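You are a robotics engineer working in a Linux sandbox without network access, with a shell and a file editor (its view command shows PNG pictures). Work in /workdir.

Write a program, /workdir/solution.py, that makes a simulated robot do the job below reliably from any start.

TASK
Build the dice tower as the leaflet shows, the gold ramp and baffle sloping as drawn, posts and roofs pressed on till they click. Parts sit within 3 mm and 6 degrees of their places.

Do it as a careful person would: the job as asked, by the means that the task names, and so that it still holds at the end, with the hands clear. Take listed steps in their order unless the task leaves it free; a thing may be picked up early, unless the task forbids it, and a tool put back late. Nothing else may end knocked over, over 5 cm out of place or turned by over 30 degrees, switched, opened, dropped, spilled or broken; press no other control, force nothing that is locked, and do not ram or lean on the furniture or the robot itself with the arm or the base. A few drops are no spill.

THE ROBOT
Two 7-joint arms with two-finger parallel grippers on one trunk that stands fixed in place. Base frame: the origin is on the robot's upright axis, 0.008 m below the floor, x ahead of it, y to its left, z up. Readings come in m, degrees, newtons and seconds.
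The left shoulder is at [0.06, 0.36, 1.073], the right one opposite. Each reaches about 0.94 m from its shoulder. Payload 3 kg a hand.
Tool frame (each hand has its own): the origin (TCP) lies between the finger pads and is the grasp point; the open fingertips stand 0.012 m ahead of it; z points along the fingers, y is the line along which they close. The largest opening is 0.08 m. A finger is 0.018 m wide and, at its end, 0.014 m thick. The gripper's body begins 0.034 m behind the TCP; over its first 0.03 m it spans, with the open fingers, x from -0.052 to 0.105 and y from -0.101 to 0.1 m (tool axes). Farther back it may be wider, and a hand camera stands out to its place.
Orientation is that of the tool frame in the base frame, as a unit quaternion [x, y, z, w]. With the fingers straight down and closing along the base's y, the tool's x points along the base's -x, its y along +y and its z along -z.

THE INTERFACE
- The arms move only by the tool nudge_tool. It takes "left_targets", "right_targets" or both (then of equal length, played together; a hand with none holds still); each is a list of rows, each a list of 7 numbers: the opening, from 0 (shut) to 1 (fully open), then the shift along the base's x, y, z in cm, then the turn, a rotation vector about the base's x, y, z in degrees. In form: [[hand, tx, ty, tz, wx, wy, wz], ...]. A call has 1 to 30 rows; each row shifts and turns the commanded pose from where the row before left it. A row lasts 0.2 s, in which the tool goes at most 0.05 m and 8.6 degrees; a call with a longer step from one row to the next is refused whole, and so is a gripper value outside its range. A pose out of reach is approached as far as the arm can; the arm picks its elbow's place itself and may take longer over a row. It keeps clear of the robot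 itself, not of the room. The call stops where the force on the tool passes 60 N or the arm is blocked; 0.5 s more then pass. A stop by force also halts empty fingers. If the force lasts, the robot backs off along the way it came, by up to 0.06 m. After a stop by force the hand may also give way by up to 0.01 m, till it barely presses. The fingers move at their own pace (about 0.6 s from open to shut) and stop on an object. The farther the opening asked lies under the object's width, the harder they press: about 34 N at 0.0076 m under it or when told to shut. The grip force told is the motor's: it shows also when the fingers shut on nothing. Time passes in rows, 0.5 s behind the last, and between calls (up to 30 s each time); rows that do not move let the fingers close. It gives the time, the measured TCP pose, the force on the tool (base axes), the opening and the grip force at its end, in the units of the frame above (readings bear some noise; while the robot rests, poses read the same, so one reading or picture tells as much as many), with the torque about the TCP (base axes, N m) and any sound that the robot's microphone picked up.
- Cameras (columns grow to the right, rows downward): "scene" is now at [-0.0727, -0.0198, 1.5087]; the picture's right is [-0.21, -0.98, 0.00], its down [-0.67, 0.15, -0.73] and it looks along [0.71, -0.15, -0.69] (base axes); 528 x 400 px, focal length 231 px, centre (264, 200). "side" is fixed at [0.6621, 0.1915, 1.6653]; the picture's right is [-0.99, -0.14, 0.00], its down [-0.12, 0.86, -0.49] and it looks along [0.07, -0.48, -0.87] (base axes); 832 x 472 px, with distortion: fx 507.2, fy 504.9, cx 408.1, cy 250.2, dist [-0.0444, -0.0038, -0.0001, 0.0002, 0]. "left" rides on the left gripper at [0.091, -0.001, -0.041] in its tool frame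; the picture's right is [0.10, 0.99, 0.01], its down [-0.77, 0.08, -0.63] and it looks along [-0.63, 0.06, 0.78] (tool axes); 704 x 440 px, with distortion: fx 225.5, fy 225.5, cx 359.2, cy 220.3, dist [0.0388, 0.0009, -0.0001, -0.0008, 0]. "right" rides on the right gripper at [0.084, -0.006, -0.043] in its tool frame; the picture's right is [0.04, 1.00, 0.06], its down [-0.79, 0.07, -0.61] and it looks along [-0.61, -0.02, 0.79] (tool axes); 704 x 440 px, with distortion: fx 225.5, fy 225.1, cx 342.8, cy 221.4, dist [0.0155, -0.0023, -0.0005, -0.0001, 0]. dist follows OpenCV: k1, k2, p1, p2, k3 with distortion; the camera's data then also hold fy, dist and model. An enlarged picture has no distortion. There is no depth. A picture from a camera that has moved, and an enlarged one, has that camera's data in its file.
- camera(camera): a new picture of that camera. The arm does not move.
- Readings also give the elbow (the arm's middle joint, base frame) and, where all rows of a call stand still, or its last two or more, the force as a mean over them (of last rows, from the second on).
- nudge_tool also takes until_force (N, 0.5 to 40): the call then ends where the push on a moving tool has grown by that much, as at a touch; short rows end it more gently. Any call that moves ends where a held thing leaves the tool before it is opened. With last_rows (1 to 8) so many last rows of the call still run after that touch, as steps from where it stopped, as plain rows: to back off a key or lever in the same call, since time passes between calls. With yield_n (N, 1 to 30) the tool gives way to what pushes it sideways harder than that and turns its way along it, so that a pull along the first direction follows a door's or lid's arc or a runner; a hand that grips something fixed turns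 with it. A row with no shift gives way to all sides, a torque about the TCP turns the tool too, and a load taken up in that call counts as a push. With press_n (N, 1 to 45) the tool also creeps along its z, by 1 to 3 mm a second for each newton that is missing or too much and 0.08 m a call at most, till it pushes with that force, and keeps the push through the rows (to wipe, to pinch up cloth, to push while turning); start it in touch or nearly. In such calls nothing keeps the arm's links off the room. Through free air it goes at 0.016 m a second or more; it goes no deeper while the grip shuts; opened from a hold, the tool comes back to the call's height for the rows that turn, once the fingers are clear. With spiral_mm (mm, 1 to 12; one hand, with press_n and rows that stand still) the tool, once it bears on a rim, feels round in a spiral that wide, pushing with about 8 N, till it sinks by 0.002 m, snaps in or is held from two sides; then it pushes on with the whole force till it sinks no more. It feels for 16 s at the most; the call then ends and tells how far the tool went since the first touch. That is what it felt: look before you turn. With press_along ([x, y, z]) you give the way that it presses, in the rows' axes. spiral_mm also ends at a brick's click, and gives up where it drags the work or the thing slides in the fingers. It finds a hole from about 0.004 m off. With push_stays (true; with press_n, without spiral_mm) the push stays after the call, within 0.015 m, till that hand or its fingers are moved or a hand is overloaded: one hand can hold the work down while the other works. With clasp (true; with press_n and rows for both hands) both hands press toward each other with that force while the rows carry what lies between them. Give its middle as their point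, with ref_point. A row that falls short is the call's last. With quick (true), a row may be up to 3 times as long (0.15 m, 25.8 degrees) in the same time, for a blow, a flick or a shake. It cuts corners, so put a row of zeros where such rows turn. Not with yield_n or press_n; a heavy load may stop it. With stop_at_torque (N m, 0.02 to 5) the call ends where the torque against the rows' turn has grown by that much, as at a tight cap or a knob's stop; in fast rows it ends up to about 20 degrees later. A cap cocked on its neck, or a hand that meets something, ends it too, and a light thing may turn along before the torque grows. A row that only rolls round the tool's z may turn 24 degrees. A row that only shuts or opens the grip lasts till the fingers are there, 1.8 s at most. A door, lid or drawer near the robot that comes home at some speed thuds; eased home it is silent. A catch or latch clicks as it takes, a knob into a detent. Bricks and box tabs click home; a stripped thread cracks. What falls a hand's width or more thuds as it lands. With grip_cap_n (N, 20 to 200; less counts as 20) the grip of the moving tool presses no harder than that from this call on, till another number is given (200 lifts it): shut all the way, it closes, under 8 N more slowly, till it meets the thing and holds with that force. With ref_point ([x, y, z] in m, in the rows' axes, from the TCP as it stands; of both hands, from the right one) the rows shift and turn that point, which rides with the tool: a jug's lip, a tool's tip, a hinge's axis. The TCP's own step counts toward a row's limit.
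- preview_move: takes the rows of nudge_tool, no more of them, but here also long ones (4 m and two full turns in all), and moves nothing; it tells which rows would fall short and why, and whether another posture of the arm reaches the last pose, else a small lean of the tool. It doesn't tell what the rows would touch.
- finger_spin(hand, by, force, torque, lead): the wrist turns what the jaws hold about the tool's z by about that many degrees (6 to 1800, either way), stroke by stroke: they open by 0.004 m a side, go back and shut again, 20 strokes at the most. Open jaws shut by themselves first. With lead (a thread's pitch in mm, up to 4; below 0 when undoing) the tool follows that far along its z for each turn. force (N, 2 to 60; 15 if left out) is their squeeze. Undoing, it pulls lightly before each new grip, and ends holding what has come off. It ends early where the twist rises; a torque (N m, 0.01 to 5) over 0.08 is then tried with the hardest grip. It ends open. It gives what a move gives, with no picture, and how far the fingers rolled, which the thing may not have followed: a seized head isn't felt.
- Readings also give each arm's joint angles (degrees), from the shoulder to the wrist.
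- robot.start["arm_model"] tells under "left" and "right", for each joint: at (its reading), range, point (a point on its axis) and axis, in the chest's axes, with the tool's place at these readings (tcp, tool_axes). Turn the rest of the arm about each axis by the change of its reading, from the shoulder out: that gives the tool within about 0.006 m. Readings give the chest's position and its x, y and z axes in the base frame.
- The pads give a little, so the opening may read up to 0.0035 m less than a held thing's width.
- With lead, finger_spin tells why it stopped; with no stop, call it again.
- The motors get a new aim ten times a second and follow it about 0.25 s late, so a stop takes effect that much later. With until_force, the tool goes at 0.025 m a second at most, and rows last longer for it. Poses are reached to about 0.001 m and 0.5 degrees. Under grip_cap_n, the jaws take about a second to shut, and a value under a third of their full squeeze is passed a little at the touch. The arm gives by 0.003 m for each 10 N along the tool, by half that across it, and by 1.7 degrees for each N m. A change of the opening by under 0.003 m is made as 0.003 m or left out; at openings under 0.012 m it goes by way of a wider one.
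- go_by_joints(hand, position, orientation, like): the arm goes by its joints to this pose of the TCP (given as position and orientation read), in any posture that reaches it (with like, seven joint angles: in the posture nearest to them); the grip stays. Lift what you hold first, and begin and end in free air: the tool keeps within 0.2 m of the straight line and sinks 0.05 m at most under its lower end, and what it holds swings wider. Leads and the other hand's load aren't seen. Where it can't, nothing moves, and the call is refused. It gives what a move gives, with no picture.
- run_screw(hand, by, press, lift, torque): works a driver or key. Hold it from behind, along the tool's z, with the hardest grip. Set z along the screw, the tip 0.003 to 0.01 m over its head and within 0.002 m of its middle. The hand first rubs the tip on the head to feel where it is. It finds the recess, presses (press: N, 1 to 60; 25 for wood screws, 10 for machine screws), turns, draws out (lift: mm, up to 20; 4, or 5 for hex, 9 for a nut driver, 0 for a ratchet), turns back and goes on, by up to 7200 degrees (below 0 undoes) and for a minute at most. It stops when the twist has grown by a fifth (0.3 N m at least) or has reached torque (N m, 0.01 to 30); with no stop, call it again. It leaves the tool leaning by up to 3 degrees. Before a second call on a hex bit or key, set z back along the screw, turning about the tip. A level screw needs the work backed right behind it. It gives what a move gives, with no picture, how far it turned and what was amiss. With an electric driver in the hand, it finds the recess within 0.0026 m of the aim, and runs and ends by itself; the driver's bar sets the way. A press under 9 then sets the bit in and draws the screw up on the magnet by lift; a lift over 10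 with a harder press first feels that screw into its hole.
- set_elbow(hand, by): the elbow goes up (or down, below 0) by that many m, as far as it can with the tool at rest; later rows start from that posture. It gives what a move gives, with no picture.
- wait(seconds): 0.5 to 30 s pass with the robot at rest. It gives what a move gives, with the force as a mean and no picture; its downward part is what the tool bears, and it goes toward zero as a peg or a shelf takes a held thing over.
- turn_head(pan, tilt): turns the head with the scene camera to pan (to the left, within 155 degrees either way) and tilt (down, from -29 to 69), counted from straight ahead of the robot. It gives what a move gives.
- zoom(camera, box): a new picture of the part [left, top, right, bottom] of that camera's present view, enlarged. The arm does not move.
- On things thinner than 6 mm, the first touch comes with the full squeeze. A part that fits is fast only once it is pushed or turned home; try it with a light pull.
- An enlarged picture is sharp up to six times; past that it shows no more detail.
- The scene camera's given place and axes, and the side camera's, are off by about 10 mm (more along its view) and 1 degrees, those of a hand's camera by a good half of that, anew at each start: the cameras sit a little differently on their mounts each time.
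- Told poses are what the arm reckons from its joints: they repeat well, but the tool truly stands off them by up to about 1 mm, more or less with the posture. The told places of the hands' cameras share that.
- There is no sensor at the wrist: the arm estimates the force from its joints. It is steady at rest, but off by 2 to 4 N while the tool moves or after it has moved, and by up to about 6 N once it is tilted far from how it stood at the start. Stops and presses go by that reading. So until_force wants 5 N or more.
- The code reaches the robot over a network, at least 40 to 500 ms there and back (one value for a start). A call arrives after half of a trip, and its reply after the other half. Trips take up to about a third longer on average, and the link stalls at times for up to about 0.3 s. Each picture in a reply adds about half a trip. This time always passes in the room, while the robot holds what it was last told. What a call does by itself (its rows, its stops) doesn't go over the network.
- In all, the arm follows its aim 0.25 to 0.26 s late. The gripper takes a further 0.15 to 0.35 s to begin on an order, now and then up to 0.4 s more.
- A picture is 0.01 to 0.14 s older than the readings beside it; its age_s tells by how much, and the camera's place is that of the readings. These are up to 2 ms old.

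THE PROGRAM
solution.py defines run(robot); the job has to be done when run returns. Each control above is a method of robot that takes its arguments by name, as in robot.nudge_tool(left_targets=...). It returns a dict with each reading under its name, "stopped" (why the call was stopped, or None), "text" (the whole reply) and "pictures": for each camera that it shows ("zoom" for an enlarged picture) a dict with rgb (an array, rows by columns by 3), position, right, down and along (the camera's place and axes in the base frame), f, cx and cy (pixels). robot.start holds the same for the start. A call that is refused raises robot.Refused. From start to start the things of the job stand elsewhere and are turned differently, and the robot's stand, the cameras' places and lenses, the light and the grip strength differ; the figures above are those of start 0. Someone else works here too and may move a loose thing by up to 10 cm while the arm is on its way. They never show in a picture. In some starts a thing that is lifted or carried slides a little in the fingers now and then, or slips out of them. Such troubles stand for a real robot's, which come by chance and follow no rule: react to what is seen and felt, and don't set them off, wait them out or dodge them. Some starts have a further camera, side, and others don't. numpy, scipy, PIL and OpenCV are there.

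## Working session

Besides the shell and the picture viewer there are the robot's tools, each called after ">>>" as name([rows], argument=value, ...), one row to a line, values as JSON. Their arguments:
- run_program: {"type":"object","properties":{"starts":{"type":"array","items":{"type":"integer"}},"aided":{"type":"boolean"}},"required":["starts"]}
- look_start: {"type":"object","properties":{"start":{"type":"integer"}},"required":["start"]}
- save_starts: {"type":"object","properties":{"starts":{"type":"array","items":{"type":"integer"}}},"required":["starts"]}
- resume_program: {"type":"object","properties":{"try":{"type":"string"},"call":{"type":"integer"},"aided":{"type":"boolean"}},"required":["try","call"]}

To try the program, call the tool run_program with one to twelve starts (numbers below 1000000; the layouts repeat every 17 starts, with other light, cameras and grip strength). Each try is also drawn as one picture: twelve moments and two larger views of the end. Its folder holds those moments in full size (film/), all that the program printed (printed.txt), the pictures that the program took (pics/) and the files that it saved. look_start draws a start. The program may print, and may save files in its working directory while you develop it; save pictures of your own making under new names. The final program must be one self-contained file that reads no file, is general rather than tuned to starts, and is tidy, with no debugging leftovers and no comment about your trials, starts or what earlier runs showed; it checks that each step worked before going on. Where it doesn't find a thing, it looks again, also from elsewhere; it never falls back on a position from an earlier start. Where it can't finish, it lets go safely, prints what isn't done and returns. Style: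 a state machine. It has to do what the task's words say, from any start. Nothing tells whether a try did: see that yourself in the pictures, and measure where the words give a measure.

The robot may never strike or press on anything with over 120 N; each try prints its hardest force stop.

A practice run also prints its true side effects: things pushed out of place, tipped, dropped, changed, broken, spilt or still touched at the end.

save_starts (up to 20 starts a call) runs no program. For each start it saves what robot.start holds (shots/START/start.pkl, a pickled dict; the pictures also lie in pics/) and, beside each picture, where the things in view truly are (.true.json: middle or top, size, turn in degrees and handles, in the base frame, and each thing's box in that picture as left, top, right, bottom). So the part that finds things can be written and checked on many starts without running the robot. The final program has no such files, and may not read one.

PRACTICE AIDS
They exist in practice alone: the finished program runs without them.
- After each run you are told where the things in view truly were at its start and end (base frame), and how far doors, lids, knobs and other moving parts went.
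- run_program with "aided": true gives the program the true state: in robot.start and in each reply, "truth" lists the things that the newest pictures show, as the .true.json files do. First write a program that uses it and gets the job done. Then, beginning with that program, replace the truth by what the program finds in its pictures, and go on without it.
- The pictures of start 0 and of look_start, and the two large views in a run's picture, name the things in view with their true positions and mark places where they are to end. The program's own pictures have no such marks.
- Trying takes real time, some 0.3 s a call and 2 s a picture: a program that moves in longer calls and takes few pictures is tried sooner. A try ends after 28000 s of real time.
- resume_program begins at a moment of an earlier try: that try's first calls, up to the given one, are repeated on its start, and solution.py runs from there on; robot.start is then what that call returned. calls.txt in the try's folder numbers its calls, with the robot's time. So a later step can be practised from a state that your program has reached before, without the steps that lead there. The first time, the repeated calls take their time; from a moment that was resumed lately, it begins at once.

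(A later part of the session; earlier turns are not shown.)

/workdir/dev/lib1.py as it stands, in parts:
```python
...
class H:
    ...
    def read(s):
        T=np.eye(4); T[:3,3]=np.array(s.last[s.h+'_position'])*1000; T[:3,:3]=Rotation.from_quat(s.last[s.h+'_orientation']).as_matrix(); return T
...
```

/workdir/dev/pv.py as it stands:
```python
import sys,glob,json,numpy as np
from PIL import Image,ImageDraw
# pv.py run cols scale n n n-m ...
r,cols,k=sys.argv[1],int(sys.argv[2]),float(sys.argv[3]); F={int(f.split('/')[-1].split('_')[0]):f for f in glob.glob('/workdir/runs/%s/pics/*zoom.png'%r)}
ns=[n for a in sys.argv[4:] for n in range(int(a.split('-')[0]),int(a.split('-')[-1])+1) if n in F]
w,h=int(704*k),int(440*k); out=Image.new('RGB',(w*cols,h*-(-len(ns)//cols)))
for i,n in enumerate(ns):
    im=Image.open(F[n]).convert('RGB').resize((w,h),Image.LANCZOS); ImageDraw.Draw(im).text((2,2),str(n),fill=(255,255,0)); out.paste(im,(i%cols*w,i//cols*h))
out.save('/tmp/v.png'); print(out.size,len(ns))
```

```bash
cd /workdir && sed -n 300,440p src/70_planner.py; python3 dev/pv.py 053_start5026 3 0.6 700 720 738 754 774 784
```

```text
        count, a, g = np.unravel_index(costs.argmin(), costs.shape)
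        if count == 0:
            return Move(BLOCKED, courtyard)
        return Move(costs.min(), courtyard, None, self.arms[a], courtyard.kind.grips[g], path[count], path[:count + 1])

    def blockers(self, thing):
        """The fewest loose neighbours that have to go before a thing can be gripped or drawn out."""
        def free_without(gone):
            planner = Planner(self.arms, copy.copy(self.table), self.anyhow)
            planner.table.things = self.table.all_but(*gone)
            return planner.ease(thing.kind, thing.pose, planner.terrain([thing])) < np.inf or planner.drag(thing).arm

        gone = [other for other in self.table.loose(*self.table.kit.parts)
                if 0 < length(other.middle - thing.middle) < NEIGHBOURHOOD]
        if free_without([]) or not free_without(gone):
            return []
        for other in sorted(gone, key=lambda other: (-other.kind.relay, -length(other.middle - thing.middle))):
            if free_without([each for each in gone if each is not other]):
                gone.remove(other)
        return gone

    def proposals(self):
        """Yields moves that would get on with the leaflet's current step, the likeliest first."""
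        planners = self, Planner(self.arms, self.table, anyhow=True)
        things = sorted((move.thing for move in self.step()[0]), key=lambda thing: not thing.stray)
        for thing in things:
            ways = sorted(self.step(thing), key=cost_of)
            least = min(cost_of(way[1:]) for way in ways)
            ends = [(way[0].seat, cost_of(way[1:]) - least) for way in ways]
            workroom = (thing.middle, NEIGHBOURHOOD), (place_of(self.table.courtyard.pose), 170)
            for planner in planners:
                if planner.anyhow:
                    yield planner.route(thing, ends)
                    yield planner.snatch(thing)
                    yield planner.drag(thing)
                else:
                    yield planner.drag(thing)
                    yield ways[0][0]
                    yield planner.route(thing, ends)
                for blocker, mover in itertools.product(planner.blockers(thing), planners):
                    if blocker.kind is thing.kind:
                        yield min(self.step(blocker), key=cost_of)[0]
                    yield mover.route(blocker, keep_free=workroom)
                    yield mover.drag(blocker)


class Lattice:
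    """The poses to which a thing can be slid, as turns and shifts, with the cost of the way to each.

    The thing keeps the least room to what is fixed, and goes inward on the table by farthest at the most.
    """
    AXES = span(120, 7.5), span(300, 10), span(400, 10)
    STEPS = length(grid(span(12, 12), span(10, 10), span(10, 10))).reshape(3, 3, 3)
    HERE = tuple(len(axis) // 2 for axis in AXES)

    def __init__(self, planner, thing, least_room, movable, moving_toll, farthest=np.inf):
        self.planner, self.table, self.movable = planner, planner.table, movable
        self.turned = np.array([about(thing.middle, turn(z=yaw)) @ thing.pose for yaw in self.AXES[0]])
        self.shifts = carry(turn(z=yaw_of(self.table.front)), grid(*self.AXES[1:], [0]))
        rim = [np.linspace(a, b, 2 + int(length(b - a) / 8)) for a, b in outline(thing.footprint)]
        self.rim = carry(inverse(thing.pose), np.vstack(rim))
        toll = self._tolls(planner.terrain([*self.table.group(thing), *movable]), least_room, moving_toll)
        toll[:, self.AXES[1] > farthest] = np.inf
        self.way = np.full(toll.shape, np.inf)
        self.way[self.HERE] = 0
        for _ in range(70):
            self.way = np.minimum(self.way, ndimage.grey_erosion(self.way, structure=-self.STEPS) + toll)

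    def _tolls(self, fixed, least_room, moving_toll):
        """What it costs to pass each pose, for want of room or for things that would have to be moved."""
        rooms = fixed.distances(), Terrain(self.movable, self.table.level).distances()
        tolls = []
        for pose in self.turned:
            points = carry(pose, self.rim) + self.shifts[:, None]
            room, spare = (layer.take(fixed.cells(points)).min(1) for layer in rooms)
            room = np.minimum(room, carry(inverse(self.table.front), points)[..., 0].min(1) + 4) - least_room
            tolls.append(np.where(room < 0, np.inf, np.maximum(10 - room, 0) ** 2)
                         + np.where(spare < 10, moving_toll, 0))
        return np.reshape(tolls, [len(axis) for axis in self.AXES])

    def pose(self, node):
        return shift(*self.shifts[node[1] * len(self.AXES[2]) + node[2]]) @ self.turned[node[0]]

    def places(self, point):
        """Where a point of the thing is at each node."""
        return (carry(self.turned, [point]) + self.shifts).reshape(-1, 3)

    def path(self, node):
        """The poses from where the thing is to this node."""
        nodes, padded = [tuple(node)], np.pad(self.way, 1, constant_values=np.inf)
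        while self.way[nodes[-1]] > 0:
            around = padded[tuple(slice(k, k + 3) for k in nodes[-1])] + np.where(self.STEPS, self.STEPS, np.inf)
            nodes.append(tuple(np.add(nodes[-1], np.unravel_index(around.argmin(), around.shape)) - 1))
        return [self.pose(node) for node in reversed(nodes)]

    def least_of(self, costs, count):
        """The nodes of least cost that are well apart from each other."""
        places, nodes = grid(*self.AXES) * [1.5, 1, 1], []
        while len(nodes) < count and costs.min() < np.inf:
            nodes.append(np.unravel_index(costs.argmin(), self.way.shape))
            costs = np.where(length(places - places[costs.argmin()]) < 38, np.inf, costs)
        return nodes


class Sites(Lattice):
    """The courtyard's lattice. Roofs that are easy to grip can be moved out of its way."""

    def __init__(self, planner):
        roofs = [thing for thing in planner.table.loose(planner.table.kit.roof)
                 if planner.ease(thing.kind, thing.pose, planner.terrain([thing])) < 8]
        super().__init__(planner, planner.table.courtyard, least_room=2, movable=roofs, moving_toll=60)

    def in_the_way(self, path):
        rim = carry(np.array(path), self.rim)[..., :2]
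        return [thing for thing in self.movable if len(path) > 1 and
                length(rim - thing.middle[:2]).min() < min(19, length(rim[0] - thing.middle[:2]).min() - 1)]

    def promising(self, count):
        """Nodes that are chosen by how well the arms reach the parts and the tower."""
        table, towers = self.table, self.places(np.zeros(3))
        shoulders = np.array([arm.shoulder[:2] for arm in self.planner.arms])
        at_tower = (np.maximum(length(towers[:, None, :2] - shoulders) - 660, 0) / 70) ** 3
        guess = self.way.ravel() / 250
        for thing in table.all_but(*table.tower):
            if thing.kind.grips:
                at_part = (np.maximum(length(thing.middle[:2] - shoulders) - 760, 0) / 45) ** 3
                guess = guess + (np.minimum(at_part - at_part.min(), thing.kind.relay) + at_tower).min(1)
        posts = Terrain(table.loose(table.kit.post), table.level)
        return self.least_of(guess + np.maximum(120 - posts.distances().take(posts.cells(towers)), 0) / 8, count)

    def best_path(self):
        """The way to the site at which the rest of the job is easiest; it may be to stay."""
        bother = 3 if len(self.table.tower) == 1 else 30
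        return self.path(min([self.HERE] + self.promising(9), key=lambda node: (
            cost_of(self.planner.rehearse(self.pose(node))) + self.way[node] / 250 + bother * (node != self.HERE))))

    def path_aside(self, things):
        """The way to a site that leaves the table free between these things and its front."""
        across = self.table.front[:3, 1]
        gaps = [abs((self.places(point) - thing.middle) @ across) for point in self.rim[::5] for thing in things]
        return self.path(self.least_of(self.way.ravel() / 250 - np.minimum(np.min(gaps, axis=0), 130) / 4, 1)[0])
(1266, 528) 6
```

View /tmp/v.png

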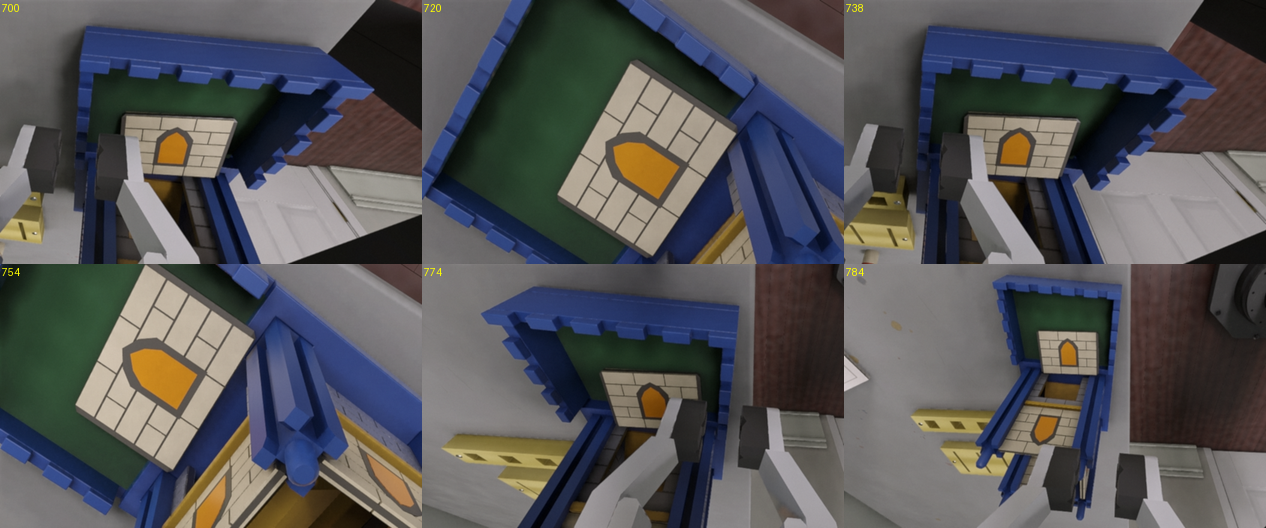

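```bash
cd /workdir && cmp solution.py /tmp/final_052.py && echo same && wc -l solution.py && python -c "import ast;ast.parse(open('solution.py').read());print('parses')" && grep -n -E "open\(|imwrite|pickle|np\.load|np\.save|truth|\.true|TODO|DEBUG|debug" solution.py | head -20; echo ---; grep -n -i -E "#.*(start [0-9]|trial|earlier run|try [0-9]|run [0-9])" solution.py | head; echo ---; grep -n "^import\|^from" solution.py; echo ---; grep -n "print(" solution.py; echo ---; sed -n 1,30p solution.py
```

```text
same
2529 solution.py
parses
1547:        self.true_up(next(arm for arm in self.arms if arm is not trued))
---
---
9:import contextlib
10:import copy
11:import functools
12:import itertools
13:from dataclasses import dataclass, replace
15:import cv2
16:import numpy as np
17:from scipy import ndimage
18:from scipy.spatial import ConvexHull
19:from scipy.spatial.transform import Rotation
---
1048:    def footprint(self):
2416:            print(f'Setback: {trouble}.')
2518:        print(f'The tower is not finished: {reason}. Not fitted: {", ".join(left)}.')
---
"""Builds the dice tower.

The hand cameras find each thing by fitting the edges of its model to their
pictures. A planner picks an arm and a grip for each of the leaflet's steps, and
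the state machine at the end of this file takes, fits and checks part by part.

Lengths are in millimetres and angles in degrees. A pose is a 4 x 4 matrix.
"""
import contextlib
import copy
import functools
import itertools
from dataclasses import dataclass, replace

import cv2
import numpy as np
from scipy import ndimage
from scipy.spatial import ConvexHull
from scipy.spatial.transform import Rotation


# ---------------------------------------------------------------- geometry

UP = np.array([0.0, 0.0, 1.0])


def shift(x=0.0, y=0.0, z=0.0):
    pose = np.eye(4)
    pose[:3, 3] = x, y, z
    return pose
```

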